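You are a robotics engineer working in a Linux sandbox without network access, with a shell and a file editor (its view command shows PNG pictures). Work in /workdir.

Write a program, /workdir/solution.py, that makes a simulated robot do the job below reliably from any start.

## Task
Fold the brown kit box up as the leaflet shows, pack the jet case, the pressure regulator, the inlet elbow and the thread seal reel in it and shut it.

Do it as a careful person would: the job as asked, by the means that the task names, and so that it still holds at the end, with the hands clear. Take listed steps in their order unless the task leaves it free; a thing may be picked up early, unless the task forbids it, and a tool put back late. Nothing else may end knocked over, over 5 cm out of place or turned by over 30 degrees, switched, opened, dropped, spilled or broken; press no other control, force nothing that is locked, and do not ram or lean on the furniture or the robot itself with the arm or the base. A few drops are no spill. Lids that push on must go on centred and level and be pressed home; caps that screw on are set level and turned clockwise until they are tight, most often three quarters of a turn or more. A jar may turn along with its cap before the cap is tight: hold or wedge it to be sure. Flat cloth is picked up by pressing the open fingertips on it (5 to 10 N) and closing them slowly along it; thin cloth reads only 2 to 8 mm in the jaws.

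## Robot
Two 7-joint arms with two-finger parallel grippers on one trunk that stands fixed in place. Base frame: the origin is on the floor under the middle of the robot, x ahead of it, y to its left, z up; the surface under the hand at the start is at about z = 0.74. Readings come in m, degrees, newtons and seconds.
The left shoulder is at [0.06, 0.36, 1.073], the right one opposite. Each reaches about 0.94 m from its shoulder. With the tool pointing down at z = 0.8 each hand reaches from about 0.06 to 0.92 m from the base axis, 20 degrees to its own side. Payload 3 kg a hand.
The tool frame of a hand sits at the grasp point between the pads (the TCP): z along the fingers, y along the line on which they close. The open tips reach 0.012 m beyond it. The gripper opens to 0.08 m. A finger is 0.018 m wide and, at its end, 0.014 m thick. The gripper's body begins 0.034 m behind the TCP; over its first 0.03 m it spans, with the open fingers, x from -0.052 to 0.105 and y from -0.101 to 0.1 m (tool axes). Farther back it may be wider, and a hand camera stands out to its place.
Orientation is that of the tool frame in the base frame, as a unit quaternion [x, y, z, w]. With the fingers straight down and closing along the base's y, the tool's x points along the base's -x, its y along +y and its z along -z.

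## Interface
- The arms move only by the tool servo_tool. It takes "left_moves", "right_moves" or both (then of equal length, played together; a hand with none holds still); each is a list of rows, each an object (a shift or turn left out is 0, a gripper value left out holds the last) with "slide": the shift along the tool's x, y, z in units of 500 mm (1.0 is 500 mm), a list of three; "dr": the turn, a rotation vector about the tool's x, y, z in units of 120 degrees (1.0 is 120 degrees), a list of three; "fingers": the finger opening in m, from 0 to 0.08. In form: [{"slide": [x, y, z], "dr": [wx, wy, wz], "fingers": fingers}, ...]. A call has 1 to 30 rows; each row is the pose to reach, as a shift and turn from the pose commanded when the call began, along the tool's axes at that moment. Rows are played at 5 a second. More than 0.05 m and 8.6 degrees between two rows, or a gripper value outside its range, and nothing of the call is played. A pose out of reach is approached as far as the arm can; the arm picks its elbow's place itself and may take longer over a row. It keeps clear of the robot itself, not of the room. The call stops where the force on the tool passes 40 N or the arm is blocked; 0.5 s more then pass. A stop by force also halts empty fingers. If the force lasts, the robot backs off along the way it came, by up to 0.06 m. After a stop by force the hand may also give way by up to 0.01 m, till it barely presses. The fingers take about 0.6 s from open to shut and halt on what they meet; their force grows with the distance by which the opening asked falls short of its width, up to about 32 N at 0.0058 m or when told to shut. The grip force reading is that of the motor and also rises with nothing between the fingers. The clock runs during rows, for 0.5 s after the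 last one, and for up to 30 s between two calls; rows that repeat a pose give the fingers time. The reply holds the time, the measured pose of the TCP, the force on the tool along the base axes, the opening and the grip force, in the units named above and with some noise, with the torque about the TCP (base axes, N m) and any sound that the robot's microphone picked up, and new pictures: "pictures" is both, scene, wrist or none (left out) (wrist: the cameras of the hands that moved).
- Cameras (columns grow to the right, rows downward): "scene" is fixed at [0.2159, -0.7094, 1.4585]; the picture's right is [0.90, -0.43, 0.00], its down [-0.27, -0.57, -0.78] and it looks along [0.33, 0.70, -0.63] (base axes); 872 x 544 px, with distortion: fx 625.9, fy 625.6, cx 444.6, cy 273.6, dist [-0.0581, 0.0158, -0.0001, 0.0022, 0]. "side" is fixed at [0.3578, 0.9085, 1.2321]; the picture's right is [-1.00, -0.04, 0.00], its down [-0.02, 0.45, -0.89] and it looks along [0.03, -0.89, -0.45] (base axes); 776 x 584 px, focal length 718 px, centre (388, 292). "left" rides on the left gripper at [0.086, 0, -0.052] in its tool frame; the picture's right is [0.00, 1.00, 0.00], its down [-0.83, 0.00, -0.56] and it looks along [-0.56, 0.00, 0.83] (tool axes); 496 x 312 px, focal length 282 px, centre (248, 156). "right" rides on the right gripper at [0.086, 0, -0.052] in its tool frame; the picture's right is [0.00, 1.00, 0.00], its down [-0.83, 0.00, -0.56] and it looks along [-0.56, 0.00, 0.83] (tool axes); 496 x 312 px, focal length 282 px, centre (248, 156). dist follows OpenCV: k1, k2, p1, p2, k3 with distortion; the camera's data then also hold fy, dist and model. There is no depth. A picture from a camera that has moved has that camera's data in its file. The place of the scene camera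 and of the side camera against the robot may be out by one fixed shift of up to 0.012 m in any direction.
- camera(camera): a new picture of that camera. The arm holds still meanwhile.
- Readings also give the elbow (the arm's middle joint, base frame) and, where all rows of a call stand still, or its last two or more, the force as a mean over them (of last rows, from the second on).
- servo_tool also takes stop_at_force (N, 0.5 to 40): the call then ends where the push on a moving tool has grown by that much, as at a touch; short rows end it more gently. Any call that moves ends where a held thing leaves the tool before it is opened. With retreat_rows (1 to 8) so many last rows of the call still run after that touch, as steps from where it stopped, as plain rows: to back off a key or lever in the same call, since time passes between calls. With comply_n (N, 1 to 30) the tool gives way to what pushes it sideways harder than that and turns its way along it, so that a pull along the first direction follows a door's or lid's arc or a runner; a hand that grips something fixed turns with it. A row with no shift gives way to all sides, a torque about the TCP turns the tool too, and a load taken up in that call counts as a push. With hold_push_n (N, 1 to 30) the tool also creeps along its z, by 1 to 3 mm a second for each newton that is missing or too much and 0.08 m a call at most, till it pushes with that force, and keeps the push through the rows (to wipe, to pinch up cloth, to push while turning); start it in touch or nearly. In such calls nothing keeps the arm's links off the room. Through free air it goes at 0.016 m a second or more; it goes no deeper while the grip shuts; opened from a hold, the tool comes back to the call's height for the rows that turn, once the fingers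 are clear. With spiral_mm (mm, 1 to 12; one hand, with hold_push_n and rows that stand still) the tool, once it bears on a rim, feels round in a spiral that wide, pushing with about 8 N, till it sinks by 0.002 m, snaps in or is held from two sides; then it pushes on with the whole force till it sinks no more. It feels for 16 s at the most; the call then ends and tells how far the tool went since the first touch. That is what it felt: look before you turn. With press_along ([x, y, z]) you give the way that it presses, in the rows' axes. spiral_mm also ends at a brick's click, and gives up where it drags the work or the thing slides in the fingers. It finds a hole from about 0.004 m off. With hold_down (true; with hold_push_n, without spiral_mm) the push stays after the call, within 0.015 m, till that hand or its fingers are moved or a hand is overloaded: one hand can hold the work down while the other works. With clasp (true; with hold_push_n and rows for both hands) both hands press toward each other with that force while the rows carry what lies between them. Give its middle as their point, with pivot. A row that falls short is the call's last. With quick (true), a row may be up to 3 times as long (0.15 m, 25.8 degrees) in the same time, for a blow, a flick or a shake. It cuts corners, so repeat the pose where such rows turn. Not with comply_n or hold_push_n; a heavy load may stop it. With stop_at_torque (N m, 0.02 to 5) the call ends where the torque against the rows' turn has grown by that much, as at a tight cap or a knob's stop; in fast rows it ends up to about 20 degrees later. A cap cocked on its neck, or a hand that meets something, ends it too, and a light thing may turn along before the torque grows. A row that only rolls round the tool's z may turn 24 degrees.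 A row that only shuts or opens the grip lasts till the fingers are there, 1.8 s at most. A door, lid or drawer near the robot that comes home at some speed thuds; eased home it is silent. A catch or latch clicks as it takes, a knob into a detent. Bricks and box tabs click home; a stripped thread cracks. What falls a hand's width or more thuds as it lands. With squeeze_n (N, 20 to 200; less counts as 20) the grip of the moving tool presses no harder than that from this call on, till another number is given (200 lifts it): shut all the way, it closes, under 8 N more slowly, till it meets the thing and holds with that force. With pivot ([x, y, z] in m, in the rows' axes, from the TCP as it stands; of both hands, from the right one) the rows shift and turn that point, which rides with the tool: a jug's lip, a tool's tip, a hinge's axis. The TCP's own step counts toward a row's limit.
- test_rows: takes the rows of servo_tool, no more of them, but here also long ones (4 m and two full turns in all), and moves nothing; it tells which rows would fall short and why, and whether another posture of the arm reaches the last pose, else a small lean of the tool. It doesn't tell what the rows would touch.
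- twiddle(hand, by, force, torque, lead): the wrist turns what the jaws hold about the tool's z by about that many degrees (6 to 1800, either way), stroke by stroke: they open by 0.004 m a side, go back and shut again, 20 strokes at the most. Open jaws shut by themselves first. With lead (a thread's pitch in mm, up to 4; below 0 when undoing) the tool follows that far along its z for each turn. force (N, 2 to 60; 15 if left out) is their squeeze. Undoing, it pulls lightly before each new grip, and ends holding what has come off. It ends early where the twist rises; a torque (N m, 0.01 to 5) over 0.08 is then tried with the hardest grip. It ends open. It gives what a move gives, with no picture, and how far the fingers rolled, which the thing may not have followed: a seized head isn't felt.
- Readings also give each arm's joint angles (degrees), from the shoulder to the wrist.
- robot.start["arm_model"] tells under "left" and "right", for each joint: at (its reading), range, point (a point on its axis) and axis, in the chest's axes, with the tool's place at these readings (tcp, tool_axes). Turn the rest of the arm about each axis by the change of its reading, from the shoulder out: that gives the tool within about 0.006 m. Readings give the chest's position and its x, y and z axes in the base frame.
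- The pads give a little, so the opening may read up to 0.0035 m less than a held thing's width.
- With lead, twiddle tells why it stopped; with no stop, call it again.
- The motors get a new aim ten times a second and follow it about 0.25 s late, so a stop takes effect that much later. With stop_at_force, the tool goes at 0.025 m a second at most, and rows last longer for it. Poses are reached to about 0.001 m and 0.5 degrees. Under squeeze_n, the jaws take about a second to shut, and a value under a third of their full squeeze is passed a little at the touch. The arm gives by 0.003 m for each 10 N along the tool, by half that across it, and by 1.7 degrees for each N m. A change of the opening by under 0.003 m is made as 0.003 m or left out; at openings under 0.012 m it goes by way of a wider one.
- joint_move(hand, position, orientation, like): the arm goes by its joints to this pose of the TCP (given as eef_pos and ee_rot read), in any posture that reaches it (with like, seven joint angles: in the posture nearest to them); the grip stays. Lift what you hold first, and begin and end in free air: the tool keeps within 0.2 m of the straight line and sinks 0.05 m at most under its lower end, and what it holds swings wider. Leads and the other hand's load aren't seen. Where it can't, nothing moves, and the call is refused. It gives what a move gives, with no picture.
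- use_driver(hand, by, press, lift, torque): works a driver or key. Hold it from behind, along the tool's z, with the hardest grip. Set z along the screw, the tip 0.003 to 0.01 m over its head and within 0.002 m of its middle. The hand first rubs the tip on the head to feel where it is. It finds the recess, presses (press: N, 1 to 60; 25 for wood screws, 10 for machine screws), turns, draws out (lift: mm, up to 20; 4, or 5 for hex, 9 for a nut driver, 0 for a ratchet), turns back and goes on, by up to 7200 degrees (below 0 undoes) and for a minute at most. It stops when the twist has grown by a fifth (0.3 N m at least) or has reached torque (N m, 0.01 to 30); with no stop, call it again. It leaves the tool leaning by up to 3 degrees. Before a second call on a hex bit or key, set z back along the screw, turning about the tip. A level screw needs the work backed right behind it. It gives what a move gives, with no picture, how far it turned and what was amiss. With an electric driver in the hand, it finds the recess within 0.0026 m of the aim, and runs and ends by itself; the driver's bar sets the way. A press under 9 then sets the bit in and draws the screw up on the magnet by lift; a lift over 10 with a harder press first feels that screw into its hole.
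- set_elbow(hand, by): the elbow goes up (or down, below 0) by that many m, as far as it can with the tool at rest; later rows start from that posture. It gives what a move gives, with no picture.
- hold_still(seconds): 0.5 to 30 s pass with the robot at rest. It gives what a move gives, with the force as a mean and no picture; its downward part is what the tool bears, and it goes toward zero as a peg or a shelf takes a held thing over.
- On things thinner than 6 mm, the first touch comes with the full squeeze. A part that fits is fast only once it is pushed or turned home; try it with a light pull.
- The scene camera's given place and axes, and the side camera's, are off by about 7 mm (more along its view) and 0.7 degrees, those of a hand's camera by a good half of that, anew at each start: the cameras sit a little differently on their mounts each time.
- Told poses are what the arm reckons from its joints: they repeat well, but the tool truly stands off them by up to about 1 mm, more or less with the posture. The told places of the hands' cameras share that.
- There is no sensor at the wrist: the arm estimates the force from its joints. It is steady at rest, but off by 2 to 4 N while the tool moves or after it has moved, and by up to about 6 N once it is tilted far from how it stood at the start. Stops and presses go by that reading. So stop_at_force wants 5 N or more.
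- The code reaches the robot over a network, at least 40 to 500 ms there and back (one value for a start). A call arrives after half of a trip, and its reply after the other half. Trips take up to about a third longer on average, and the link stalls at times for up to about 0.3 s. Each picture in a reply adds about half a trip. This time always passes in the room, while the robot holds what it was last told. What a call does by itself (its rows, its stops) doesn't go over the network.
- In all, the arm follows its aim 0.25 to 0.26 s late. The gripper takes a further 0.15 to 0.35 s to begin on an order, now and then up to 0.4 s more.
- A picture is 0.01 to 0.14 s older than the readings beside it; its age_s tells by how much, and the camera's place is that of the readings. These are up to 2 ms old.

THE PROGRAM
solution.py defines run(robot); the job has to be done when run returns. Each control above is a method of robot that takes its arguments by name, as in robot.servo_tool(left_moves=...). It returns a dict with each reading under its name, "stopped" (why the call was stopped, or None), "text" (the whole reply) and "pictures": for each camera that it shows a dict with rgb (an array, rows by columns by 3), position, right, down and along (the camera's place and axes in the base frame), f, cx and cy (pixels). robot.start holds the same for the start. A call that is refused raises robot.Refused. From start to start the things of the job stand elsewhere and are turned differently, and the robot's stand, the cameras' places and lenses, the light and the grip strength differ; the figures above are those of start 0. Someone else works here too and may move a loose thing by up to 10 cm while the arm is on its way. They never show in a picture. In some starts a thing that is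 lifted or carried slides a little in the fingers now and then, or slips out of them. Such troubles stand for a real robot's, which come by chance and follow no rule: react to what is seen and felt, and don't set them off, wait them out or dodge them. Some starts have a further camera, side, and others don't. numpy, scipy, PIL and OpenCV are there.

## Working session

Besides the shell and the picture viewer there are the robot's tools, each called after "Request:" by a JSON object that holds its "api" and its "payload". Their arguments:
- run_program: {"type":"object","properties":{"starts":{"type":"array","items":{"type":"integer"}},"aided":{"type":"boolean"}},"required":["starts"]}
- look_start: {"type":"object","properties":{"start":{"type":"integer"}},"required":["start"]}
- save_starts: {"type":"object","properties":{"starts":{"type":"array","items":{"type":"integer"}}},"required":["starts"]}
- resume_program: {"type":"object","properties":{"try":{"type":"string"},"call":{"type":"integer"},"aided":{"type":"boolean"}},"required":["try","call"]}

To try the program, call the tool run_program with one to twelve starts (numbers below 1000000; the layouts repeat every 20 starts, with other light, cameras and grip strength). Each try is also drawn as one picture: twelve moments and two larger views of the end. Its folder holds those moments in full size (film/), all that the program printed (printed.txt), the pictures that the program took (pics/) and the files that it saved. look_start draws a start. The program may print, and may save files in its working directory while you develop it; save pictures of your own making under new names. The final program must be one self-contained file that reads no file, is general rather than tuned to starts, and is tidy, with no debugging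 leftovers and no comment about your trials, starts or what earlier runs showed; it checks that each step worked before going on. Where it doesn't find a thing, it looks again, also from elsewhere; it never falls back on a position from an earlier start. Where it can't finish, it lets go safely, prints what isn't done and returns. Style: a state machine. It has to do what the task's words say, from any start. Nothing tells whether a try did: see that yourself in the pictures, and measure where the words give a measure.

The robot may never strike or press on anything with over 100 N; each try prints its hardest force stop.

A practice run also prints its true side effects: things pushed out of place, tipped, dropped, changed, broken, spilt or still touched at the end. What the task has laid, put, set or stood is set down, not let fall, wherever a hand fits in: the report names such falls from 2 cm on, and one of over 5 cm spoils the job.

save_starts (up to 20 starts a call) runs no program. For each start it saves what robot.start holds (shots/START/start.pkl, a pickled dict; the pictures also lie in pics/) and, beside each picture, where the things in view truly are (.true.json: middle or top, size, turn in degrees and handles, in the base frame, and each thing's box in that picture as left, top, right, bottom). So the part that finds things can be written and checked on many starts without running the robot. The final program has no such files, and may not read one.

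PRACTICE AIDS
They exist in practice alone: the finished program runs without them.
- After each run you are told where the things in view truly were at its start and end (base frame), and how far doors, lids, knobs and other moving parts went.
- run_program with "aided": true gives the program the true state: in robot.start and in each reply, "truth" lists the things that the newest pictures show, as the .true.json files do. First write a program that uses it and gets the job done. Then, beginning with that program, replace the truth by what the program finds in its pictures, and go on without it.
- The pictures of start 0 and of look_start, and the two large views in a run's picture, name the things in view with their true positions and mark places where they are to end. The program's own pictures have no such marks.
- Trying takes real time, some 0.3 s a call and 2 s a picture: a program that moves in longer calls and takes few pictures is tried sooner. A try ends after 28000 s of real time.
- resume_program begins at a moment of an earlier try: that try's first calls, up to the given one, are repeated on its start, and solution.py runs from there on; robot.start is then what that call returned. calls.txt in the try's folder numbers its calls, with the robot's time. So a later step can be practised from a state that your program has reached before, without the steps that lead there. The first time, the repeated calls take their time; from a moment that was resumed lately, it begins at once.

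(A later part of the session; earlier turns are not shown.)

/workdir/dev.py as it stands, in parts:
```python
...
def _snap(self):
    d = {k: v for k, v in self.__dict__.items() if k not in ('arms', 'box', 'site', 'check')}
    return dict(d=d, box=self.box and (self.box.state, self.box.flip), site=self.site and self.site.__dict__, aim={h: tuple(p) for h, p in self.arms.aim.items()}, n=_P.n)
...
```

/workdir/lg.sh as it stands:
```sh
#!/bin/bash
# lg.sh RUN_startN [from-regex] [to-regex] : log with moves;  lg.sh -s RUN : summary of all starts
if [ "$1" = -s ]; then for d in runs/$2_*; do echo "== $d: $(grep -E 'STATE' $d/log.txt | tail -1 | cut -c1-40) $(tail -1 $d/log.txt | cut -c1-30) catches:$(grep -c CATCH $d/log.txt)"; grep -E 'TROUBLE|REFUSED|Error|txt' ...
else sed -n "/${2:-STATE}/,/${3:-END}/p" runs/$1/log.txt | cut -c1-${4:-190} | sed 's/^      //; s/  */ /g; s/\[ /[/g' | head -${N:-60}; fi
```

Request:
{"api": "run_program", "payload": {"starts": [7,19,9,12], "aided": true}}

```text
start 7: the program ran to its end; ended at 42 s after 28 calls; force stops 0; side effects: kit regulator is still touched; picture: runs/062_start7/film.png
truly, at the start (base frame, m): brown kit box middle [0.445, -0.035, 0.741], turned 159.0 degrees; jet case middle [0.309, -0.386, 0.75], turned 76.0 degrees; brown kit box inside top [0.444, -0.036, 0.742], turned 159.0 degrees; pressure regulator middle [0.568, -0.369, 0.751], turned -75.0 degrees; inlet elbow middle [0.436, 0.382, 0.75], turned 148.0 degrees; thread seal reel middle [0.538, 0.215, 0.749], turned 117.0 degrees; leaflet middle [0.807, 0.03, 0.873], turned -93.0 degrees; brown kit box inner wall middle [0.503, 0.114, 0.741], turned to -0.0 degrees (shut 90.0, open 0.0); brown kit box left front ear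 middle [0.596, 0.018, 0.741], turned to -0.0 degrees (shut 90.0, open 0.0); brown kit box left lid wing middle [0.474, -0.267, 0.741], turned to 0.0 degrees (shut 90.0, open 0.0); brown kit box wall top middle [0.493, 0.088, 0.741], turned to -0.0 degrees (shut 90.0, open 0.0); brown kit box left back ear middle [0.52, -0.175, 0.741], turned to 0.0 degrees (shut 90.0, open 0.0); brown kit box front wall middle [0.482, 0.062, 0.741], turned to -0.0 degrees (shut 90.0, open 0.0); brown kit box lid middle [0.371, -0.223, 0.741], turned to 0.0 degrees (shut 90.0, open 0.0); brown kit box left side middle [0.558, -0.079, 0.741], turned to 0.0 degrees (shut 90.0, open 0.0); brown kit box back wall middle [0.407, -0.131, 0.741], turned to -0.0 degrees (shut 90.0, open 0.0)
truly, at the end (base frame, m): brown kit box middle [0.445, -0.035, 0.741], turned 159.0 degrees; jet case middle [0.309, -0.386, 0.75], turned 76.0 degrees; brown kit box inside top [0.444, -0.036, 0.742], turned 159.0 degrees; pressure regulator middle [0.567, -0.369, 0.751], turned -76.0 degrees; inlet elbow middle [0.436, 0.382, 0.75], turned 148.0 degrees; thread seal reel middle [0.538, 0.215, 0.749], turned 117.0 degrees; brown kit box left lid wing middle [0.474, -0.267, 0.741], turned to 0.0 degrees (shut 90.0, open 0.0); brown kit box left back ear middle [0.52, -0.175, 0.741], turned to 0.0 degrees (shut 90.0, open 0.0); brown kit box lid flap middle [0.337, -0.312, 0.741], turned to 0.0 degrees (shut 90.0, open 0.0); brown kit box lid middle [0.371, -0.223, 0.741], turned to 0.0 degrees (shut 90.0, open 0.0); brown kit box back wall middle [0.407, -0.131, 0.741], turned to -0.0 degrees (shut 90.0, open 0.0); brown kit box left side middle [0.558, -0.079, 0.741], turned to 0.0 degrees (shut 90.0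, open 0.0); brown kit box right lid wing middle [0.266, -0.186, 0.741], turned to 0.0 degrees (shut 90.0, open 0.0); brown kit box left front ear middle [0.596, 0.018, 0.741], turned to -0.0 degrees (shut 90.0, open 0.0); brown kit box right back ear middle [0.294, -0.086, 0.741], turned to 0.0 degrees (shut 90.0, open 0.0); brown kit box inner wall middle [0.503, 0.114, 0.741], turned to -0.0 degrees (shut 90.0, open 0.0)
truly, parts that move: brown kit box inner wall turns from 90 (shut) to 0 (open) degrees: -0 at the start, -0 to -0 on the way, -0 at the end; brown kit box left front ear turns from 90 (shut) to 0 (open) degrees: -0 at the start, -0 to -0 on the way, -0 at the end; brown kit box left lid wing turns from 90 (shut) to 0 (open) degrees: 0 at the start, 0 to 0 on the way, 0 at the end; brown kit box wall top turns from 90 (shut) to 0 (open) degrees: -0 at the start, -0 to -0 on the way, -0 at the end; brown kit box left back ear turns from 90 (shut) to 0 (open) degrees: 0 at the start, 0 to 0 on the way, 0 at the end; brown kit box front wall turns from 90 (shut) to 0 (open) degrees: -0 at the start, -0 to -0 on the way, -0 at the end; brown kit box lid turns from 90 (shut) to 0 (open) degrees: 0 at the start, 0 to 0 on the way, 0 at the end; brown kit box left side turns from 90 (shut) to 0 (open) degrees: 0 at the start, 0 to 0 on the way, 0 at the end
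, laden)
           ~~~~~~~~~^^^^^^^^^^^^^^^^^^^^^^^^^^^^^
  File "solution.py", line 626, in play
    hitch = self.send({hand: poses[:count] for hand, poses in rows.items()}, touch)
  File "solution.py", line 657, in send
    self.take(self.robot.servo_tool(**request))
              ~~~~~~~~~~~~~~~~~~~~~^^^^^^^^^^^
  File "solution.py", line 1452, in call
    pickle.dump(dict(_snap(_J), state=_ST[-1], site=None), _SN); _SN.flush()
    ~~~~~~~~~~~^^^^^^^^^^^^^^^^^^^^^^^^^^^^^^^^^^^^^^^^^^^^^^^^
_pickle.PicklingError: Can't pickle <class '<run_path>.Pose'>: import of module '<run_path>' failed

start 19: the program ran to its end; ended at 37 s after 24 calls; force stops 0; side effects: kit tape is still touched; picture: runs/062_start19/film.png
truly, at the start (base frame, m): brown kit box middle [0.506, -0.206, 0.741], turned 36.0 degrees; jet case middle [0.638, -0.438, 0.75], turned 139.0 degrees; brown kit box inside top [0.505, -0.204, 0.742], turned 36.0 degrees; pressure regulator middle [0.777, -0.405, 0.751], turned 4.0 degrees; inlet elbow middle [0.428, 0.152, 0.75], turned 69.0 degrees; thread seal reel middle [0.457, 0.273, 0.749], turned -101.0 degrees; brown kit box left front ear middle [0.468, -0.361, 0.741], turned to -0.0 degrees (shut 90.0, open 0.0); brown kit box wall top middle [0.583, -0.313, 0.741], turned to -0.0 degrees (shut 90.0, open 0.0); brown kit box inner wall middle [0.599, -0.335, 0.741], turned to -0.0 degrees (shut 90.0, open 0.0); brown kit box front wall middle [0.566, -0.29, 0.741], turned to -0.0 degrees (shut 90.0, open 0.0); brown kit box right lid wing middle [0.477, 0.027, 0.741], turned to 0.0 degrees (shut 90.0, open 0.0); brown kit box left side middle [0.407, -0.276, 0.741], turned to 0.0 degrees (shut 90.0, open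 0.0); brown kit box right back ear middle [0.545, -0.051, 0.741], turned to 0.0 degrees (shut 90.0, open 0.0); brown kit box lid middle [0.388, -0.041, 0.741], turned to 0.0 degrees (shut 90.0, open 0.0); brown kit box lid flap middle [0.333, 0.036, 0.741], turned to 0.0 degrees (shut 90.0, open 0.0); brown kit box back wall middle [0.446, -0.121, 0.741], turned to -0.0 degrees (shut 90.0, open 0.0)
truly, at the end (base frame, m): brown kit box middle [0.506, -0.206, 0.741], turned 36.0 degrees; jet case middle [0.638, -0.438, 0.75], turned 139.0 degrees; brown kit box inside top [0.505, -0.204, 0.742], turned 36.0 degrees; pressure regulator middle [0.777, -0.405, 0.751], turned 4.0 degrees; inlet elbow middle [0.428, 0.152, 0.75], turned 69.0 degrees; thread seal reel middle [0.456, 0.273, 0.749], turned -102.0 degrees; brown kit box right lid wing middle [0.477, 0.027, 0.741], turned to 0.0 degrees (shut 90.0, open 0.0); brown kit box lid flap middle [0.333, 0.036, 0.741], turned to 0.0 degrees (shut 90.0, open 0.0); brown kit box left front ear middle [0.468, -0.361, 0.741], turned to -0.0 degrees (shut 90.0, open 0.0); brown kit box lid middle [0.388, -0.041, 0.741], turned to 0.0 degrees (shut 90.0, open 0.0); brown kit box inner wall middle [0.599, -0.335, 0.741], turned to -0.0 degrees (shut 90.0, open 0.0); brown kit box wall top middle [0.583, -0.313, 0.741], turned to -0.0 degrees (shut 90.0, open 0.0); brown kit box right back ear middle [0.545, -0.051, 0.741], turned to 0.0 degrees (shut 90.0, open 0.0); brown kit box front wall middle [0.566, -0.29, 0.741], turned to -0.0 degrees (shut 90.0, open 0.0); brown kit box left side middle [0.407, -0.276, 0.741], turned to 0.0 degrees (shut 90.0, open 0.0); brown kit box back wall middle [0.446, -0.121, 0.741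], turned to -0.0 degrees (shut 90.0, open 0.0)
truly, parts that move: brown kit box left front ear turns from 90 (shut) to 0 (open) degrees: -0 at the start, -0 to -0 on the way, -0 at the end; brown kit box wall top turns from 90 (shut) to 0 (open) degrees: -0 at the start, -0 to -0 on the way, -0 at the end; brown kit box inner wall turns from 90 (shut) to 0 (open) degrees: -0 at the start, -0 to -0 on the way, -0 at the end; brown kit box front wall turns from 90 (shut) to 0 (open) degrees: -0 at the start, -0 to -0 on the way, -0 at the end; brown kit box right lid wing turns from 90 (shut) to 0 (open) degrees: 0 at the start, 0 to 0 on the way, 0 at the end; brown kit box left side turns from 90 (shut) to 0 (open) degrees: 0 at the start, 0 to 0 on the way, 0 at the end; brown kit box right back ear turns from 90 (shut) to 0 (open) degrees: 0 at the start, 0 to 0 on the way, 0 at the end; brown kit box lid turns from 90 (shut) to 0 (open) degrees: 0 at the start, 0 to 0 on the way, 0 at the end
, laden)
           ~~~~~~~~~^^^^^^^^^^^^^^^^^^^^^^^^^^^^^
  File "solution.py", line 626, in play
    hitch = self.send({hand: poses[:count] for hand, poses in rows.items()}, touch)
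  File "solution.py", line 657, in send
    self.take(self.robot.servo_tool(**request))
              ~~~~~~~~~~~~~~~~~~~~~^^^^^^^^^^^
  File "solution.py", line 1452, in call
    pickle.dump(dict(_snap(_J), state=_ST[-1], site=None), _SN); _SN.flush()
    ~~~~~~~~~~~^^^^^^^^^^^^^^^^^^^^^^^^^^^^^^^^^^^^^^^^^^^^^^^^
_pickle.PicklingError: Can't pickle <class '<run_path>.Pose'>: import of module '<run_path>' failed

start 9: the program ran to its end; ended at 36 s after 24 calls; force stops 0; side effects: kit elbow is still touched; picture: runs/062_start9/film.png
truly, at the start (base frame, m): brown kit box middle [0.631, -0.043, 0.741], turned 21.0 degrees; jet case middle [0.503, -0.292, 0.75], turned -107.0 degrees; brown kit box inside top [0.631, -0.042, 0.742], turned 21.0 degrees; pressure regulator middle [0.718, -0.318, 0.751], turned -6.0 degrees; inlet elbow middle [0.501, 0.358, 0.75], turned 65.0 degrees; thread seal reel middle [0.634, 0.318, 0.749], turned -111.0 degrees; brown kit box left front ear middle [0.555, -0.184, 0.741], turned to -0.0 degrees (shut 90.0, open 0.0); brown kit box right lid wing middle [0.663, 0.189, 0.741], turned to 0.0 degrees (shut 90.0, open 0.0); brown kit box left side middle [0.517, -0.086, 0.741], turned to 0.0 degrees (shut 90.0, open 0.0); brown kit box inner wall middle [0.688, -0.192, 0.741], turned to -0.0 degrees (shut 90.0, open 0.0); brown kit box wall top middle [0.678, -0.166, 0.741], turned to -0.0 degrees (shut 90.0, open 0.0); brown kit box front wall middle [0.668, -0.14, 0.741], turned to -0.0 degrees (shut 90.0, open 0.0); brown kit box lid middle [0.559, 0.146, 0.741], turned to 0.0 degrees (shut 90.0, open 0.0); brown kit box lid flap middle [0.526, 0.235, 0.741], turned to 0.0 degrees (shut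 90.0, open 0.0); brown kit box right back ear middle [0.708, 0.096, 0.741], turned to 0.0 degrees (shut 90.0, open 0.0); brown kit box back wall middle [0.594, 0.053, 0.741], turned to -0.0 degrees (shut 90.0, open 0.0)
truly, at the end (base frame, m): brown kit box middle [0.631, -0.043, 0.741], turned 21.0 degrees; jet case middle [0.503, -0.292, 0.75], turned -107.0 degrees; brown kit box inside top [0.631, -0.042, 0.742], turned 21.0 degrees; pressure regulator middle [0.718, -0.318, 0.751], turned -6.0 degrees; inlet elbow middle [0.499, 0.359, 0.75], turned 72.0 degrees; thread seal reel middle [0.634, 0.318, 0.749], turned -111.0 degrees; brown kit box lid flap middle [0.526, 0.235, 0.741], turned to 0.0 degrees (shut 90.0, open 0.0); brown kit box lid middle [0.559, 0.146, 0.741], turned to 0.0 degrees (shut 90.0, open 0.0); brown kit box right lid wing middle [0.663, 0.189, 0.741], turned to 0.0 degrees (shut 90.0, open 0.0); brown kit box left lid wing middle [0.454, 0.11, 0.741], turned to 0.0 degrees (shut 90.0, open 0.0); brown kit box back wall middle [0.594, 0.053, 0.741], turned to -0.0 degrees (shut 90.0, open 0.0); brown kit box right back ear middle [0.708, 0.096, 0.741], turned to 0.0 degrees (shut 90.0, open 0.0); brown kit box left back ear middle [0.481, 0.01, 0.741], turned to 0.0 degrees (shut 90.0, open 0.0); brown kit box left front ear middle [0.555, -0.184, 0.741], turned to -0.0 degrees (shut 90.0, open 0.0); brown kit box right side middle [0.745, 0.0, 0.741], turned to 0.0 degrees (shut 90.0, open 0.0); brown kit box inner wall middle [0.688, -0.192, 0.741], turned to -0.0 degrees (shut 90.0, open 0.0)
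truly, parts that move: brown kit box left front ear turns from 90 (shut) to 0 (open) degrees: -0 at the start, -0 to -0 on the way, -0 at the end; brown kit box right lid wing turns from 90 (shut) to 0 (open) degrees: 0 at the start, 0 to 0 on the way, 0 at the end; brown kit box left side turns from 90 (shut) to 0 (open) degrees: 0 at the start, 0 to 0 on the way, 0 at the end; brown kit box inner wall turns from 90 (shut) to 0 (open) degrees: -0 at the start, -0 to -0 on the way, -0 at the end; brown kit box wall top turns from 90 (shut) to 0 (open) degrees: -0 at the start, -0 to -0 on the way, -0 at the end; brown kit box front wall turns from 90 (shut) to 0 (open) degrees: -0 at the start, -0 to -0 on the way, -0 at the end; brown kit box lid turns from 90 (shut) to 0 (open) degrees: 0 at the start, 0 to 0 on the way, 0 at the end; brown kit box lid flap turns from 90 (shut) to 0 (open) degrees: 0 at the start, 0 to 0 on the way, 0 at the end
, laden)
           ~~~~~~~~~^^^^^^^^^^^^^^^^^^^^^^^^^^^^^
  File "solution.py", line 626, in play
    hitch = self.send({hand: poses[:count] for hand, poses in rows.items()}, touch)
  File "solution.py", line 657, in send
    self.take(self.robot.servo_tool(**request))
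              ~~~~~~~~~~~~~~~~~~~~~^^^^^^^^^^^
  File "solution.py", line 1452, in call
    pickle.dump(dict(_snap(_J), state=_ST[-1], site=None), _SN); _SN.flush()
    ~~~~~~~~~~~^^^^^^^^^^^^^^^^^^^^^^^^^^^^^^^^^^^^^^^^^^^^^^^^
_pickle.PicklingError: Can't pickle <class '<run_path>.Pose'>: import of module '<run_path>' failed

start 12: the program ran to its end; ended at 31 s after 24 calls; force stops 0; side effects: kit tape is still touched; picture: runs/062_start12/film.png
truly, at the start (base frame, m): brown kit box middle [0.515, -0.04, 0.741], turned 21.0 degrees; jet case middle [0.528, -0.348, 0.75], turned -160.0 degrees; brown kit box inside top [0.514, -0.038, 0.742], turned 21.0 degrees; pressure regulator middle [0.638, -0.358, 0.751], turned 165.0 degrees; inlet elbow middle [0.447, 0.483, 0.75], turned -104.0 degrees; thread seal reel middle [0.704, 0.37, 0.749], turned -82.0 degrees; brown kit box inner wall middle [0.571, -0.189, 0.741], turned to -0.0 degrees (shut 90.0, open 0.0); brown kit box wall top middle [0.561, -0.163, 0.741], turned to -0.0 degrees (shut 90.0, open 0.0); brown kit box front wall middle [0.551, -0.137, 0.741], turned to -0.0 degrees (shut 90.0, open 0.0); brown kit box left front ear middle [0.438, -0.18, 0.741], turned to -0.0 degrees (shut 90.0, open 0.0); brown kit box right lid wing middle [0.547, 0.192, 0.741], turned to 0.0 degrees (shut 90.0, open 0.0); brown kit box left side middle [0.401, -0.082, 0.741], turned to 0.0 degrees (shut 90.0, open 0.0); brown kit box right back ear middle [0.592, 0.099, 0.741], turned to 0.0 degrees (shut 90.0, open 0.0); brown kit box right front ear middle [0.665, -0.095, 0.741], turned to -0.0 degrees (shut 90.0, open 0.0); brown kit box lid middle [0.444, 0.15, 0.741], turned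 to -0.0 degrees (shut 90.0, open 0.0); brown kit box lid flap middle [0.41, 0.239, 0.741], turned to 0.0 degrees (shut 90.0, open 0.0)
truly, at the end (base frame, m): brown kit box middle [0.515, -0.04, 0.741], turned 21.0 degrees; jet case middle [0.528, -0.348, 0.75], turned -160.0 degrees; brown kit box inside top [0.514, -0.038, 0.742], turned 21.0 degrees; pressure regulator middle [0.638, -0.358, 0.751], turned 165.0 degrees; inlet elbow middle [0.447, 0.483, 0.75], turned -104.0 degrees; thread seal reel middle [0.704, 0.37, 0.749], turned -82.0 degrees; brown kit box right lid wing middle [0.547, 0.192, 0.741], turned to 0.0 degrees (shut 90.0, open 0.0); brown kit box right back ear middle [0.592, 0.099, 0.741], turned to 0.0 degrees (shut 90.0, open 0.0); brown kit box lid flap middle [0.41, 0.239, 0.741], turned to 0.0 degrees (shut 90.0, open 0.0); brown kit box lid middle [0.444, 0.15, 0.741], turned to -0.0 degrees (shut 90.0, open 0.0); brown kit box right side middle [0.629, 0.003, 0.741], turned to 0.0 degrees (shut 90.0, open 0.0); brown kit box left front ear middle [0.438, -0.18, 0.741], turned to -0.0 degrees (shut 90.0, open 0.0); brown kit box back wall middle [0.478, 0.057, 0.741], turned to -0.0 degrees (shut 90.0, open 0.0); brown kit box inner wall middle [0.571, -0.189, 0.741], turned to -0.0 degrees (shut 90.0, open 0.0); brown kit box wall top middle [0.561, -0.163, 0.741], turned to -0.0 degrees (shut 90.0, open 0.0); brown kit box front wall middle [0.551, -0.137, 0.741], turned to -0.0 degrees (shut 90.0, open 0.0)
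truly, parts that move: brown kit box inner wall turns from 90 (shut) to 0 (open) degrees: -0 at the start, -0 to -0 on the way, -0 at the end; brown kit box wall top turns from 90 (shut) to 0 (open) degrees: -0 at the start, -0 to -0 on the way, -0 at the end; brown kit box front wall turns from 90 (shut) to 0 (open) degrees: -0 at the start, -0 to -0 on the way, -0 at the end; brown kit box left front ear turns from 90 (shut) to 0 (open) degrees: -0 at the start, -0 to -0 on the way, -0 at the end; brown kit box right lid wing turns from 90 (shut) to 0 (open) degrees: 0 at the start, 0 to 0 on the way, 0 at the end; brown kit box left side turns from 90 (shut) to 0 (open) degrees: 0 at the start, 0 to 0 on the way, 0 at the end; brown kit box right back ear turns from 90 (shut) to 0 (open) degrees: 0 at the start, 0 to 0 on the way, 0 at the end; brown kit box right front ear turns from 90 (shut) to 0 (open) degrees: -0 at the start, -0 to -0 on the way, -0 at the end
, laden)
           ~~~~~~~~~^^^^^^^^^^^^^^^^^^^^^^^^^^^^^
  File "solution.py", line 626, in play
    hitch = self.send({hand: poses[:count] for hand, poses in rows.items()}, touch)
  File "solution.py", line 657, in send
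    self.take(self.robot.servo_tool(**request))
              ~~~~~~~~~~~~~~~~~~~~~^^^^^^^^^^^
  File "solution.py", line 1452, in call
    pickle.dump(dict(_snap(_J), state=_ST[-1], site=None), _SN); _SN.flush()
    ~~~~~~~~~~~^^^^^^^^^^^^^^^^^^^^^^^^^^^^^^^^^^^^^^^^^^^^^^^^
_pickle.PicklingError: Can't pickle <class '<run_path>.Pose'>: import of module '<run_path>' failed
```

```bash
cd /workdir; ./lg.sh -s 062 230 | grep -v "out of reach, approached as far as the arm can: row 1'" | grep -v "as much as was asked"
```

```text
== runs/062_start12: #18 t19 STATE clear #24 t31 END catches:0
_pickle.PicklingError: Can't pickle <class '<run_path>.Pose'>: import of module '<run_path>' failed
== runs/062_start19: #18 t23 STATE clear #24 t37 END catches:0
_pickle.PicklingError: Can't pickle <class '<run_path>.Pose'>: import of module '<run_path>' failed
== runs/062_start7: #20 t25 STATE clear #28 t42 END catches:0
_pickle.PicklingError: Can't pickle <class '<run_path>.Pose'>: import of module '<run_path>' failed
== runs/062_start9: #18 t22 STATE clear #24 t36 END catches:0
_pickle.PicklingError: Can't pickle <class '<run_path>.Pose'>: import of module '<run_path>' failed
```

```bash
cd /workdir && sed -i "s/if k not in ('arms', 'box', 'site', 'check')}/if k not in ('arms', 'box', 'site', 'check', 'load')}/" dev.py && python3 build.py max=2 && rm -rf runs/062_*
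```

```text
(no output)
```

Request:
{"api": "run_program", "payload": {"starts": [7,19,9,12], "aided": true}}

```text
start 7: the program ran to its end; ended at 845 s after 419 calls; force stops 0; side effects: kit box lid is still touched; picture: runs/063_start7/film.png
truly, at the start (base frame, m): brown kit box middle [0.445, -0.035, 0.741], turned 159.0 degrees; jet case middle [0.309, -0.386, 0.75], turned 76.0 degrees; brown kit box inside top [0.444, -0.036, 0.742], turned 159.0 degrees; pressure regulator middle [0.568, -0.369, 0.751], turned -75.0 degrees; inlet elbow middle [0.436, 0.382, 0.75], turned 148.0 degrees; thread seal reel middle [0.538, 0.215, 0.749], turned 117.0 degrees; leaflet middle [0.807, 0.03, 0.873], turned -93.0 degrees; brown kit box inner wall middle [0.503, 0.114, 0.741], turned to -0.0 degrees (shut 90.0, open 0.0); brown kit box left front ear middle [0.596, 0.018, 0.741], turned to -0.0 degrees (shut 90.0, open 0.0); brown kit box left lid wing middle [0.474, -0.267, 0.741], turned to 0.0 degrees (shut 90.0, open 0.0); brown kit box wall top middle [0.493, 0.088, 0.741], turned to -0.0 degrees (shut 90.0, open 0.0); brown kit box left back ear middle [0.52, -0.175, 0.741], turned to 0.0 degrees (shut 90.0, open 0.0); brown kit box front wall middle [0.482, 0.062, 0.741], turned to -0.0 degrees (shut 90.0, open 0.0); brown kit box lid middle [0.371, -0.223, 0.741], turned to 0.0 degrees (shut 90.0, open 0.0); brown kit box left side middle [0.558, -0.079, 0.741], turned to 0.0 degrees (shut 90.0, open 0.0); brown kit box back wall middle [0.407, -0.131, 0.741], turned to -0.0 degrees (shut 90.0, open 0.0)
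truly, at the end (base frame, m): brown kit box middle [0.485, 0.06, 0.751], turned 179.0 degrees; jet case middle [0.309, -0.386, 0.75], turned 76.0 degrees; brown kit box inside top [0.485, 0.058, 0.752], turned 179.0 degrees; pressure regulator middle [0.569, -0.39, 0.751], turned -180.0 degrees; inlet elbow middle [0.436, 0.382, 0.75], turned 148.0 degrees; thread seal reel middle [0.548, 0.39, 0.749], turned 147.0 degrees; brown kit box back wall middle [0.483, -0.043, 0.741], turned to 7.3 degrees (shut 90.0, open 0.0); brown kit box lid middle [0.481, -0.142, 0.741], turned to 0.1 degrees (shut 90.0, open 0.0); brown kit box right back ear middle [0.415, -0.017, 0.767], turned to 90.6 degrees (shut 90.0, open 0.0); brown kit box right lid wing middle [0.392, -0.144, 0.761], turned to 98.8 degrees (shut 90.0, open 0.0); brown kit box left back ear middle [0.552, -0.019, 0.767], turned to 89.9 degrees (shut 90.0, open 0.0); brown kit box left lid wing middle [0.571, -0.147, 0.761], turned to 99.0 degrees (shut 90.0, open 0.0); brown kit box lid flap middle [0.48, -0.226, 0.76], turned to 60.1 degrees (shut 90.0, open 0.0); brown kit box right side middle [0.388, 0.058, 0.776], turned to 89.8 degrees (shut 90.0, open 0.0); brown kit box left side middle [0.581, 0.055, 0.776], turned to 89.9 degrees (shut 90.0, open 0.0); brown kit box inner wall middle [0.486, 0.128, 0.787], turned to 94.2 degrees (shut 90.0, open 0.0)
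truly, parts that move: brown kit box inner wall turns from 90 (shut) to 0 (open) degrees: -0 at the start, -0 to 109 on the way, 94.2 at the end; brown kit box left front ear turns from 90 (shut) to 0 (open) degrees: -0 at the start, -68.3 to 152.5 on the way, 89.6 at the end; brown kit box left lid wing turns from 90 (shut) to 0 (open) degrees: 0 at the start, 0 to 172 on the way, 99 at the end; brown kit box wall top turns from 90 (shut) to 0 (open) degrees: -0 at the start, -0 to 98.7 on the way, 85 at the end; brown kit box left back ear turns from 90 (shut) to 0 (open) degrees: 0 at the start, -68.6 to 155.9 on the way, 89.9 at the end; brown kit box front wall turns from 90 (shut) to 0 (open) degrees: -0 at the start, -0.1 to 90.6 on the way, 89.5 at the end; brown kit box lid turns from 90 (shut) to 0 (open) degrees: 0 at the start, -4.4 to 10.1 on the way, 0.1 at the end; brown kit box left side turns from 90 (shut) to 0 (open) degrees: 0 at the start, 0 to 162.5 on the way, 89.9 at the end
the flap: right hand out of reach, approached as far as the arm can: row 5 (row 5: the arm would meet the other arm; short by 0.03 m and 4.0 degrees)
the flap: right hand out of reach, approached as far as the arm can: row 5 (row 5: the arm would meet the other arm; short by 0.021 m and 3.0 degrees)
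stopped by harness ['flap', 'flap', 'flap']

start 19: the program ran to its end; ended at 826 s after 397 calls; force stops 1, the hardest at 40 N; side effects: kit box lid is still touched; picture: runs/063_start19/film.png
truly, at the start (base frame, m): brown kit box middle [0.506, -0.206, 0.741], turned 36.0 degrees; jet case middle [0.638, -0.438, 0.75], turned 139.0 degrees; brown kit box inside top [0.505, -0.204, 0.742], turned 36.0 degrees; pressure regulator middle [0.777, -0.405, 0.751], turned 4.0 degrees; inlet elbow middle [0.428, 0.152, 0.75], turned 69.0 degrees; thread seal reel middle [0.457, 0.273, 0.749], turned -101.0 degrees; brown kit box left front ear middle [0.468, -0.361, 0.741], turned to -0.0 degrees (shut 90.0, open 0.0); brown kit box wall top middle [0.583, -0.313, 0.741], turned to -0.0 degrees (shut 90.0, open 0.0); brown kit box inner wall middle [0.599, -0.335, 0.741], turned to -0.0 degrees (shut 90.0, open 0.0); brown kit box front wall middle [0.566, -0.29, 0.741], turned to -0.0 degrees (shut 90.0, open 0.0); brown kit box right lid wing middle [0.477, 0.027, 0.741], turned to 0.0 degrees (shut 90.0, open 0.0); brown kit box left side middle [0.407, -0.276, 0.741], turned to 0.0 degrees (shut 90.0, open 0.0); brown kit box right back ear middle [0.545, -0.051, 0.741], turned to 0.0 degrees (shut 90.0, open 0.0); brown kit box lid middle [0.388, -0.041, 0.741], turned to 0.0 degrees (shut 90.0, open 0.0); brown kit box lid flap middle [0.333, 0.036, 0.741], turned to 0.0 degrees (shut 90.0, open 0.0); brown kit box back wall middle [0.446, -0.121, 0.741], turned to -0.0 degrees (shut 90.0, open 0.0)
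truly, at the end (base frame, m): brown kit box middle [0.539, -0.052, 0.751], turned 0.0 degrees; jet case middle [0.638, -0.438, 0.75], turned 139.0 degrees; brown kit box inside top [0.539, -0.05, 0.752], turned 0.0 degrees; pressure regulator middle [0.777, -0.405, 0.751], turned 4.0 degrees; inlet elbow middle [0.567, 0.389, 0.75], turned 90.0 degrees; thread seal reel middle [0.458, 0.39, 0.749], turned -72.0 degrees; brown kit box back wall middle [0.538, 0.051, 0.741], turned to 6.7 degrees (shut 90.0, open 0.0); brown kit box lid middle [0.537, 0.15, 0.741], turned to 0.1 degrees (shut 90.0, open 0.0); brown kit box left back ear middle [0.47, 0.025, 0.767], turned to 90.3 degrees (shut 90.0, open 0.0); brown kit box left lid wing middle [0.448, 0.153, 0.76], turned to 99.0 degrees (shut 90.0, open 0.0); brown kit box right back ear middle [0.607, 0.026, 0.767], turned to 90.1 degrees (shut 90.0, open 0.0); brown kit box right lid wing middle [0.626, 0.154, 0.76], turned to 99.5 degrees (shut 90.0, open 0.0); brown kit box lid flap middle [0.537, 0.235, 0.759], turned to 59.3 degrees (shut 90.0, open 0.0); brown kit box left side middle [0.442, -0.049, 0.776], turned to 90.0 degrees (shut 90.0, open 0.0); brown kit box right side middle [0.635, -0.048, 0.776], turned to 89.9 degrees (shut 90.0, open 0.0); brown kit box inner wall middle [0.539, -0.12, 0.785], turned to 95.7 degrees (shut 90.0, open 0.0)
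truly, parts that move: brown kit box left front ear turns from 90 (shut) to 0 (open) degrees: -0 at the start, -70.9 to 152.2 on the way, 89.6 at the end; brown kit box wall top turns from 90 (shut) to 0 (open) degrees: -0 at the start, -0 to 98.6 on the way, 83.4 at the end; brown kit box inner wall turns from 90 (shut) to 0 (open) degrees: -0 at the start, -0 to 108.8 on the way, 95.7 at the end; brown kit box front wall turns from 90 (shut) to 0 (open) degrees: -0 at the start, -0.1 to 90.5 on the way, 89.5 at the end; brown kit box right lid wing turns from 90 (shut) to 0 (open) degrees: 0 at the start, 0 to 171.8 on the way, 99.5 at the end; brown kit box left side turns from 90 (shut) to 0 (open) degrees: 0 at the start, 0 to 162.7 on the way, 90 at the end; brown kit box right back ear turns from 90 (shut) to 0 (open) degrees: 0 at the start, -58.3 to 155.7 on the way, 90.1 at the end; brown kit box lid turns from 90 (shut) to 0 (open) degrees: 0 at the start, -4.4 to 10 on the way, 0.1 at the end
the flap: stopped in row 2 (left hand): the force on the tool passed its limit at 40 N (the readings are from after the stop); the commanded pose is now the measured one
the flap: left hand out of reach, approached as far as the arm can: row 5 (row 5: the arm would meet the other arm; short by 0.025 m and 3.0 degrees)
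stopped by harness ['flap', 'flap', 'flap']

start 9: the program ran to its end; ended at 687 s after 336 calls; force stops 0; side effects: kit box flap is still touched; picture: runs/063_start9/film.png
truly, at the start (base frame, m): brown kit box middle [0.631, -0.043, 0.741], turned 21.0 degrees; jet case middle [0.503, -0.292, 0.75], turned -107.0 degrees; brown kit box inside top [0.631, -0.042, 0.742], turned 21.0 degrees; pressure regulator middle [0.718, -0.318, 0.751], turned -6.0 degrees; inlet elbow middle [0.501, 0.358, 0.75], turned 65.0 degrees; thread seal reel middle [0.634, 0.318, 0.749], turned -111.0 degrees; brown kit box left front ear middle [0.555, -0.184, 0.741], turned to -0.0 degrees (shut 90.0, open 0.0); brown kit box right lid wing middle [0.663, 0.189, 0.741], turned to 0.0 degrees (shut 90.0, open 0.0); brown kit box left side middle [0.517, -0.086, 0.741], turned to 0.0 degrees (shut 90.0, open 0.0); brown kit box inner wall middle [0.688, -0.192, 0.741], turned to -0.0 degrees (shut 90.0, open 0.0); brown kit box wall top middle [0.678, -0.166, 0.741], turned to -0.0 degrees (shut 90.0, open 0.0); brown kit box front wall middle [0.668, -0.14, 0.741], turned to -0.0 degrees (shut 90.0, open 0.0); brown kit box lid middle [0.559, 0.146, 0.741], turned to 0.0 degrees (shut 90.0, open 0.0); brown kit box lid flap middle [0.526, 0.235, 0.741], turned to 0.0 degrees (shut 90.0, open 0.0); brown kit box right back ear middle [0.708, 0.096, 0.741], turned to 0.0 degrees (shut 90.0, open 0.0); brown kit box back wall middle [0.594, 0.053, 0.741], turned to -0.0 degrees (shut 90.0, open 0.0)
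truly, at the end (base frame, m): brown kit box middle [0.578, -0.04, 0.744], turned 1.0 degrees; jet case middle [0.501, -0.39, 0.75], turned 179.0 degrees; brown kit box inside top [0.578, -0.039, 0.745], turned 1.0 degrees; pressure regulator middle [0.757, -0.391, 0.751], turned -1.0 degrees; inlet elbow middle [0.501, 0.39, 0.75], turned 90.0 degrees; thread seal reel middle [0.635, 0.39, 0.749], turned -81.0 degrees; brown kit box lid flap middle [0.572, 0.257, 0.741], turned to 0.6 degrees (shut 90.0, open 0.0); brown kit box right lid wing middle [0.686, 0.168, 0.742], turned to 0.3 degrees (shut 90.0, open 0.0); brown kit box lid middle [0.574, 0.162, 0.742], turned to -3.1 degrees (shut 90.0, open 0.0); brown kit box right back ear middle [0.645, 0.037, 0.766], turned to 90.1 degrees (shut 90.0, open 0.0); brown kit box left lid wing middle [0.462, 0.163, 0.742], turned to 0.3 degrees (shut 90.0, open 0.0); brown kit box back wall middle [0.576, 0.063, 0.742], turned to 4.1 degrees (shut 90.0, open 0.0); brown kit box right side middle [0.675, -0.038, 0.769], turned to 89.9 degrees (shut 90.0, open 0.0); brown kit box left back ear middle [0.508, 0.034, 0.766], turned to 90.6 degrees (shut 90.0, open 0.0); brown kit box right front ear middle [0.647, -0.114, 0.771], turned to 89.6 degrees (shut 90.0, open 0.0); brown kit box left side middle [0.482, -0.042, 0.769], turned to 89.9 degrees (shut 90.0, open 0.0)
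truly, parts that move: brown kit box left front ear turns from 90 (shut) to 0 (open) degrees: -0 at the start, -70.2 to 152 on the way, 89.6 at the end; brown kit box right lid wing turns from 90 (shut) to 0 (open) degrees: 0 at the start, 0 to 0.3 on the way, 0.3 at the end; brown kit box left side turns from 90 (shut) to 0 (open) degrees: 0 at the start, 0 to 162.6 on the way, 89.9 at the end; brown kit box inner wall turns from 90 (shut) to 0 (open) degrees: -0 at the start, -0 to 109 on the way, 94.3 at the end; brown kit box wall top turns from 90 (shut) to 0 (open) degrees: -0 at the start, -0 to 99.1 on the way, 84.9 at the end; brown kit box front wall turns from 90 (shut) to 0 (open) degrees: -0 at the start, -0.1 to 90.5 on the way, 89.5 at the end; brown kit box lid turns from 90 (shut) to 0 (open) degrees: 0 at the start, -3.7 to 10.3 on the way, -3.1 at the end; brown kit box lid flap turns from 90 (shut) to 0 (open) degrees: 0 at the start, 0 to 89.2 on the way, 0.6 at the end
making room: the pressure regulator is not between the fingers
the wings: right hand out of reach, approached as far as the arm can: row 5 (row 5: the arm is stretched; short by 0.008 m and 0.0 degrees)
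stopped by harness ['clear', 'wings', 'wings']

start 12: the program ran to its end; ended at 772 s after 421 calls; force stops 0; side effects: kit box lid is still touched; picture: runs/063_start12/film.png
truly, at the start (base frame, m): brown kit box middle [0.515, -0.04, 0.741], turned 21.0 degrees; jet case middle [0.528, -0.348, 0.75], turned -160.0 degrees; brown kit box inside top [0.514, -0.038, 0.742], turned 21.0 degrees; pressure regulator middle [0.638, -0.358, 0.751], turned 165.0 degrees; inlet elbow middle [0.447, 0.483, 0.75], turned -104.0 degrees; thread seal reel middle [0.704, 0.37, 0.749], turned -82.0 degrees; brown kit box inner wall middle [0.571, -0.189, 0.741], turned to -0.0 degrees (shut 90.0, open 0.0); brown kit box wall top middle [0.561, -0.163, 0.741], turned to -0.0 degrees (shut 90.0, open 0.0); brown kit box front wall middle [0.551, -0.137, 0.741], turned to -0.0 degrees (shut 90.0, open 0.0); brown kit box left front ear middle [0.438, -0.18, 0.741], turned to -0.0 degrees (shut 90.0, open 0.0); brown kit box right lid wing middle [0.547, 0.192, 0.741], turned to 0.0 degrees (shut 90.0, open 0.0); brown kit box left side middle [0.401, -0.082, 0.741], turned to 0.0 degrees (shut 90.0, open 0.0); brown kit box right back ear middle [0.592, 0.099, 0.741], turned to 0.0 degrees (shut 90.0, open 0.0); brown kit box right front ear middle [0.665, -0.095, 0.741], turned to -0.0 degrees (shut 90.0, open 0.0); brown kit box lid middle [0.444, 0.15, 0.741], turned to -0.0 degrees (shut 90.0, open 0.0); brown kit box lid flap middle [0.41, 0.239, 0.741], turned to 0.0 degrees (shut 90.0, open 0.0)
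truly, at the end (base frame, m): brown kit box middle [0.545, -0.058, 0.749], turned 3.0 degrees; jet case middle [0.522, -0.39, 0.75], turned -179.0 degrees; brown kit box inside top [0.545, -0.056, 0.75], turned 3.0 degrees; pressure regulator middle [0.638, -0.389, 0.751], turned 179.0 degrees; inlet elbow middle [0.447, 0.483, 0.75], turned -104.0 degrees; thread seal reel middle [0.702, 0.39, 0.749], turned -52.0 degrees; brown kit box lid middle [0.533, 0.144, 0.741], turned to 0.1 degrees (shut 90.0, open 0.0); brown kit box back wall middle [0.539, 0.045, 0.741], turned to 5.8 degrees (shut 90.0, open 0.0); brown kit box left lid wing middle [0.443, 0.142, 0.761], turned to 97.5 degrees (shut 90.0, open 0.0); brown kit box left back ear middle [0.472, 0.016, 0.767], turned to 89.9 degrees (shut 90.0, open 0.0); brown kit box right back ear middle [0.609, 0.023, 0.767], turned to 89.5 degrees (shut 90.0, open 0.0); brown kit box right lid wing middle [0.623, 0.152, 0.761], turned to 96.9 degrees (shut 90.0, open 0.0); brown kit box lid flap middle [0.528, 0.228, 0.759], turned to 59.9 degrees (shut 90.0, open 0.0); brown kit box left side middle [0.448, -0.061, 0.775], turned to 89.9 degrees (shut 90.0, open 0.0); brown kit box right side middle [0.641, -0.05, 0.775], turned to 89.9 degrees (shut 90.0, open 0.0); brown kit box inner wall middle [0.549, -0.127, 0.782], turned to 83.9 degrees (shut 90.0, open 0.0)
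truly, parts that move: brown kit box inner wall turns from 90 (shut) to 0 (open) degrees: -0 at the start, -0 to 108.7 on the way, 83.9 at the end; brown kit box wall top turns from 90 (shut) to 0 (open) degrees: -0 at the start, -0 to 99.4 on the way, 95.3 at the end; brown kit box front wall turns from 90 (shut) to 0 (open) degrees: -0 at the start, -0.1 to 90.5 on the way, 89.5 at the end; brown kit box left front ear turns from 90 (shut) to 0 (open) degrees: -0 at the start, -58.8 to 152.7 on the way, 89.6 at the end; brown kit box right lid wing turns from 90 (shut) to 0 (open) degrees: 0 at the start, 0 to 170.8 on the way, 96.9 at the end; brown kit box left side turns from 90 (shut) to 0 (open) degrees: 0 at the start, 0 to 159.7 on the way, 89.9 at the end; brown kit box right back ear turns from 90 (shut) to 0 (open) degrees: 0 at the start, -62.4 to 155.4 on the way, 89.5 at the end; brown kit box right front ear turns from 90 (shut) to 0 (open) degrees: -0 at the start, -62.1 to 152.3 on the way, 89.6 at the end
the flap: left hand out of reach, approached as far as the arm can: row 5 (row 5: the arm would meet the other arm; short by 0.027 m and 3.0 degrees)
the flap: left hand out of reach, approached as far as the arm can: row 5 (row 5: the arm would meet the other arm; short by 0.024 m and 3.0 degrees)
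stopped by harness ['flap', 'flap', 'flap']
```

```bash
cd /workdir; ls runs | tail -4; r=$(ls runs | tail -1 | cut -c1-3); ./lg.sh -s $r 230 | grep -v "out of reach, approached as far as the arm can: row 1'" | grep -v "as much as was asked"
```

```text
063_start12
063_start19
063_start7
063_start9
== runs/063_start12: #402 t732 STATE flap #421 t772 END catches:0
#362 t664   txt ['left hand out of reach, approached as far as the arm can: row 5 (row 5: the arm would meet the other arm; short by 0.027 m and 3.0 degrees)']
#362 t664 TROUBLE flap left hand out of reach, approached as far as the arm can: row 5 (row 5: the arm would meet the other arm; short by 0.027 m and 3.0 degrees) ['flap', 'check_cover', 'travel', 'travel']
#392 t719   txt ['left hand out of reach, approached as far as the arm can: row 5 (row 5: the arm would meet the other arm; short by 0.024 m and 3.0 degrees)']
#392 t719 TROUBLE flap left hand out of reach, approached as far as the arm can: row 5 (row 5: the arm would meet the other arm; short by 0.024 m and 3.0 degrees) ['flap', 'check_cover', 'travel', 'travel']
#421 t772   txt ['left hand out of reach, approached as far as the arm can: row 5 (row 5: the arm would meet the other arm; short by 0.027 m and 3.0 degrees)']
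#421 t772 TROUBLE flap left hand out of reach, approached as far as the arm can: row 5 (row 5: the arm would meet the other arm; short by 0.027 m and 3.0 degrees) ['flap', 'check_cover', 'travel', 'travel']
== runs/063_start19: #378 t780 STATE flap #397 t825 END catches:0
#329 t678   txt ['stopped in row 2 (left hand): the force on the tool passed its limit at 40 N (the readings are from after the stop); the commanded pose is now the measured one']
#329 t678 TROUBLE flap stopped in row 2 (left hand): the force on the tool passed its limit at 40 N (the readings are from after the stop); the commanded pose is now the measured one ['flap', 'take_flap', 'inspect', 'travel']
#368 t765   txt ['left hand out of reach, approached as far as the arm can: row 5 (row 5: the arm would meet the other arm; short by 0.025 m and 3.0 degrees)']
#368 t765 TROUBLE flap left hand out of reach, approached as far as the arm can: row 5 (row 5: the arm would meet the other arm; short by 0.025 m and 3.0 degrees) ['flap', 'check_cover', 'travel', 'travel']
#397 t825   txt ['left hand out of reach, approached as far as the arm can: row 5 (row 5: the arm would meet the other arm; short by 0.027 m and 3.0 degrees)']
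#397 t825 TROUBLE flap left hand out of reach, approached as far as the arm can: row 5 (row 5: the arm would meet the other arm; short by 0.027 m and 3.0 degrees) ['flap', 'check_cover', 'travel', 'travel']
== runs/063_start7: #400 t799 STATE flap #419 t845 END catches:0
#360 t727   txt ['right hand out of reach, approached as far as the arm can: row 5 (row 5: the arm would meet the other arm; short by 0.03 m and 4.0 degrees)']
#360 t727 TROUBLE flap right hand out of reach, approached as far as the arm can: row 5 (row 5: the arm would meet the other arm; short by 0.03 m and 4.0 degrees) ['flap', 'check_cover', 'travel', 'travel']
#391 t787   txt ['right hand out of reach, approached as far as the arm can: row 5 (row 5: the arm would meet the other arm; short by 0.021 m and 3.0 degrees)']
#391 t787 TROUBLE flap right hand out of reach, approached as far as the arm can: row 5 (row 5: the arm would meet the other arm; short by 0.021 m and 3.0 degrees) ['flap', 'check_cover', 'travel', 'travel']
#419 t845   txt ['right hand out of reach, approached as far as the arm can: row 5 (row 5: the arm would meet the other arm; short by 0.027 m and 3.0 degrees)']
#419 t845 TROUBLE flap right hand out of reach, approached as far as the arm can: row 5 (row 5: the arm would meet the other arm; short by 0.027 m and 3.0 degrees) ['flap', 'check_cover', 'travel', 'travel']
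== runs/063_start9: #326 t660 STATE wings #336 t687 END catches:0
#46 t72 TROUBLE clear the pressure regulator is not between the fingers ['clear', 'pick']
#313 t636   txt ['right hand out of reach, approached as far as the arm can: row 5 (row 5: the arm is stretched; short by 0.008 m and 0.0 degrees)']
#313 t636 TROUBLE wings right hand out of reach, approached as far as the arm can: row 5 (row 5: the arm is stretched; short by 0.008 m and 0.0 degrees) ['wings', 'raise_edge', 'catch_edge', 'travel']
#336 t687   txt ['right hand out of reach, approached as far as the arm can: row 5 (row 5: the arm is stretched; short by 0.011 m and 0.0 degrees)']
#336 t687 TROUBLE wings right hand out of reach, approached as far as the arm can: row 5 (row 5: the arm is stretched; short by 0.011 m and 0.0 degrees) ['wings', 'raise_edge', 'catch_edge', 'travel']
```

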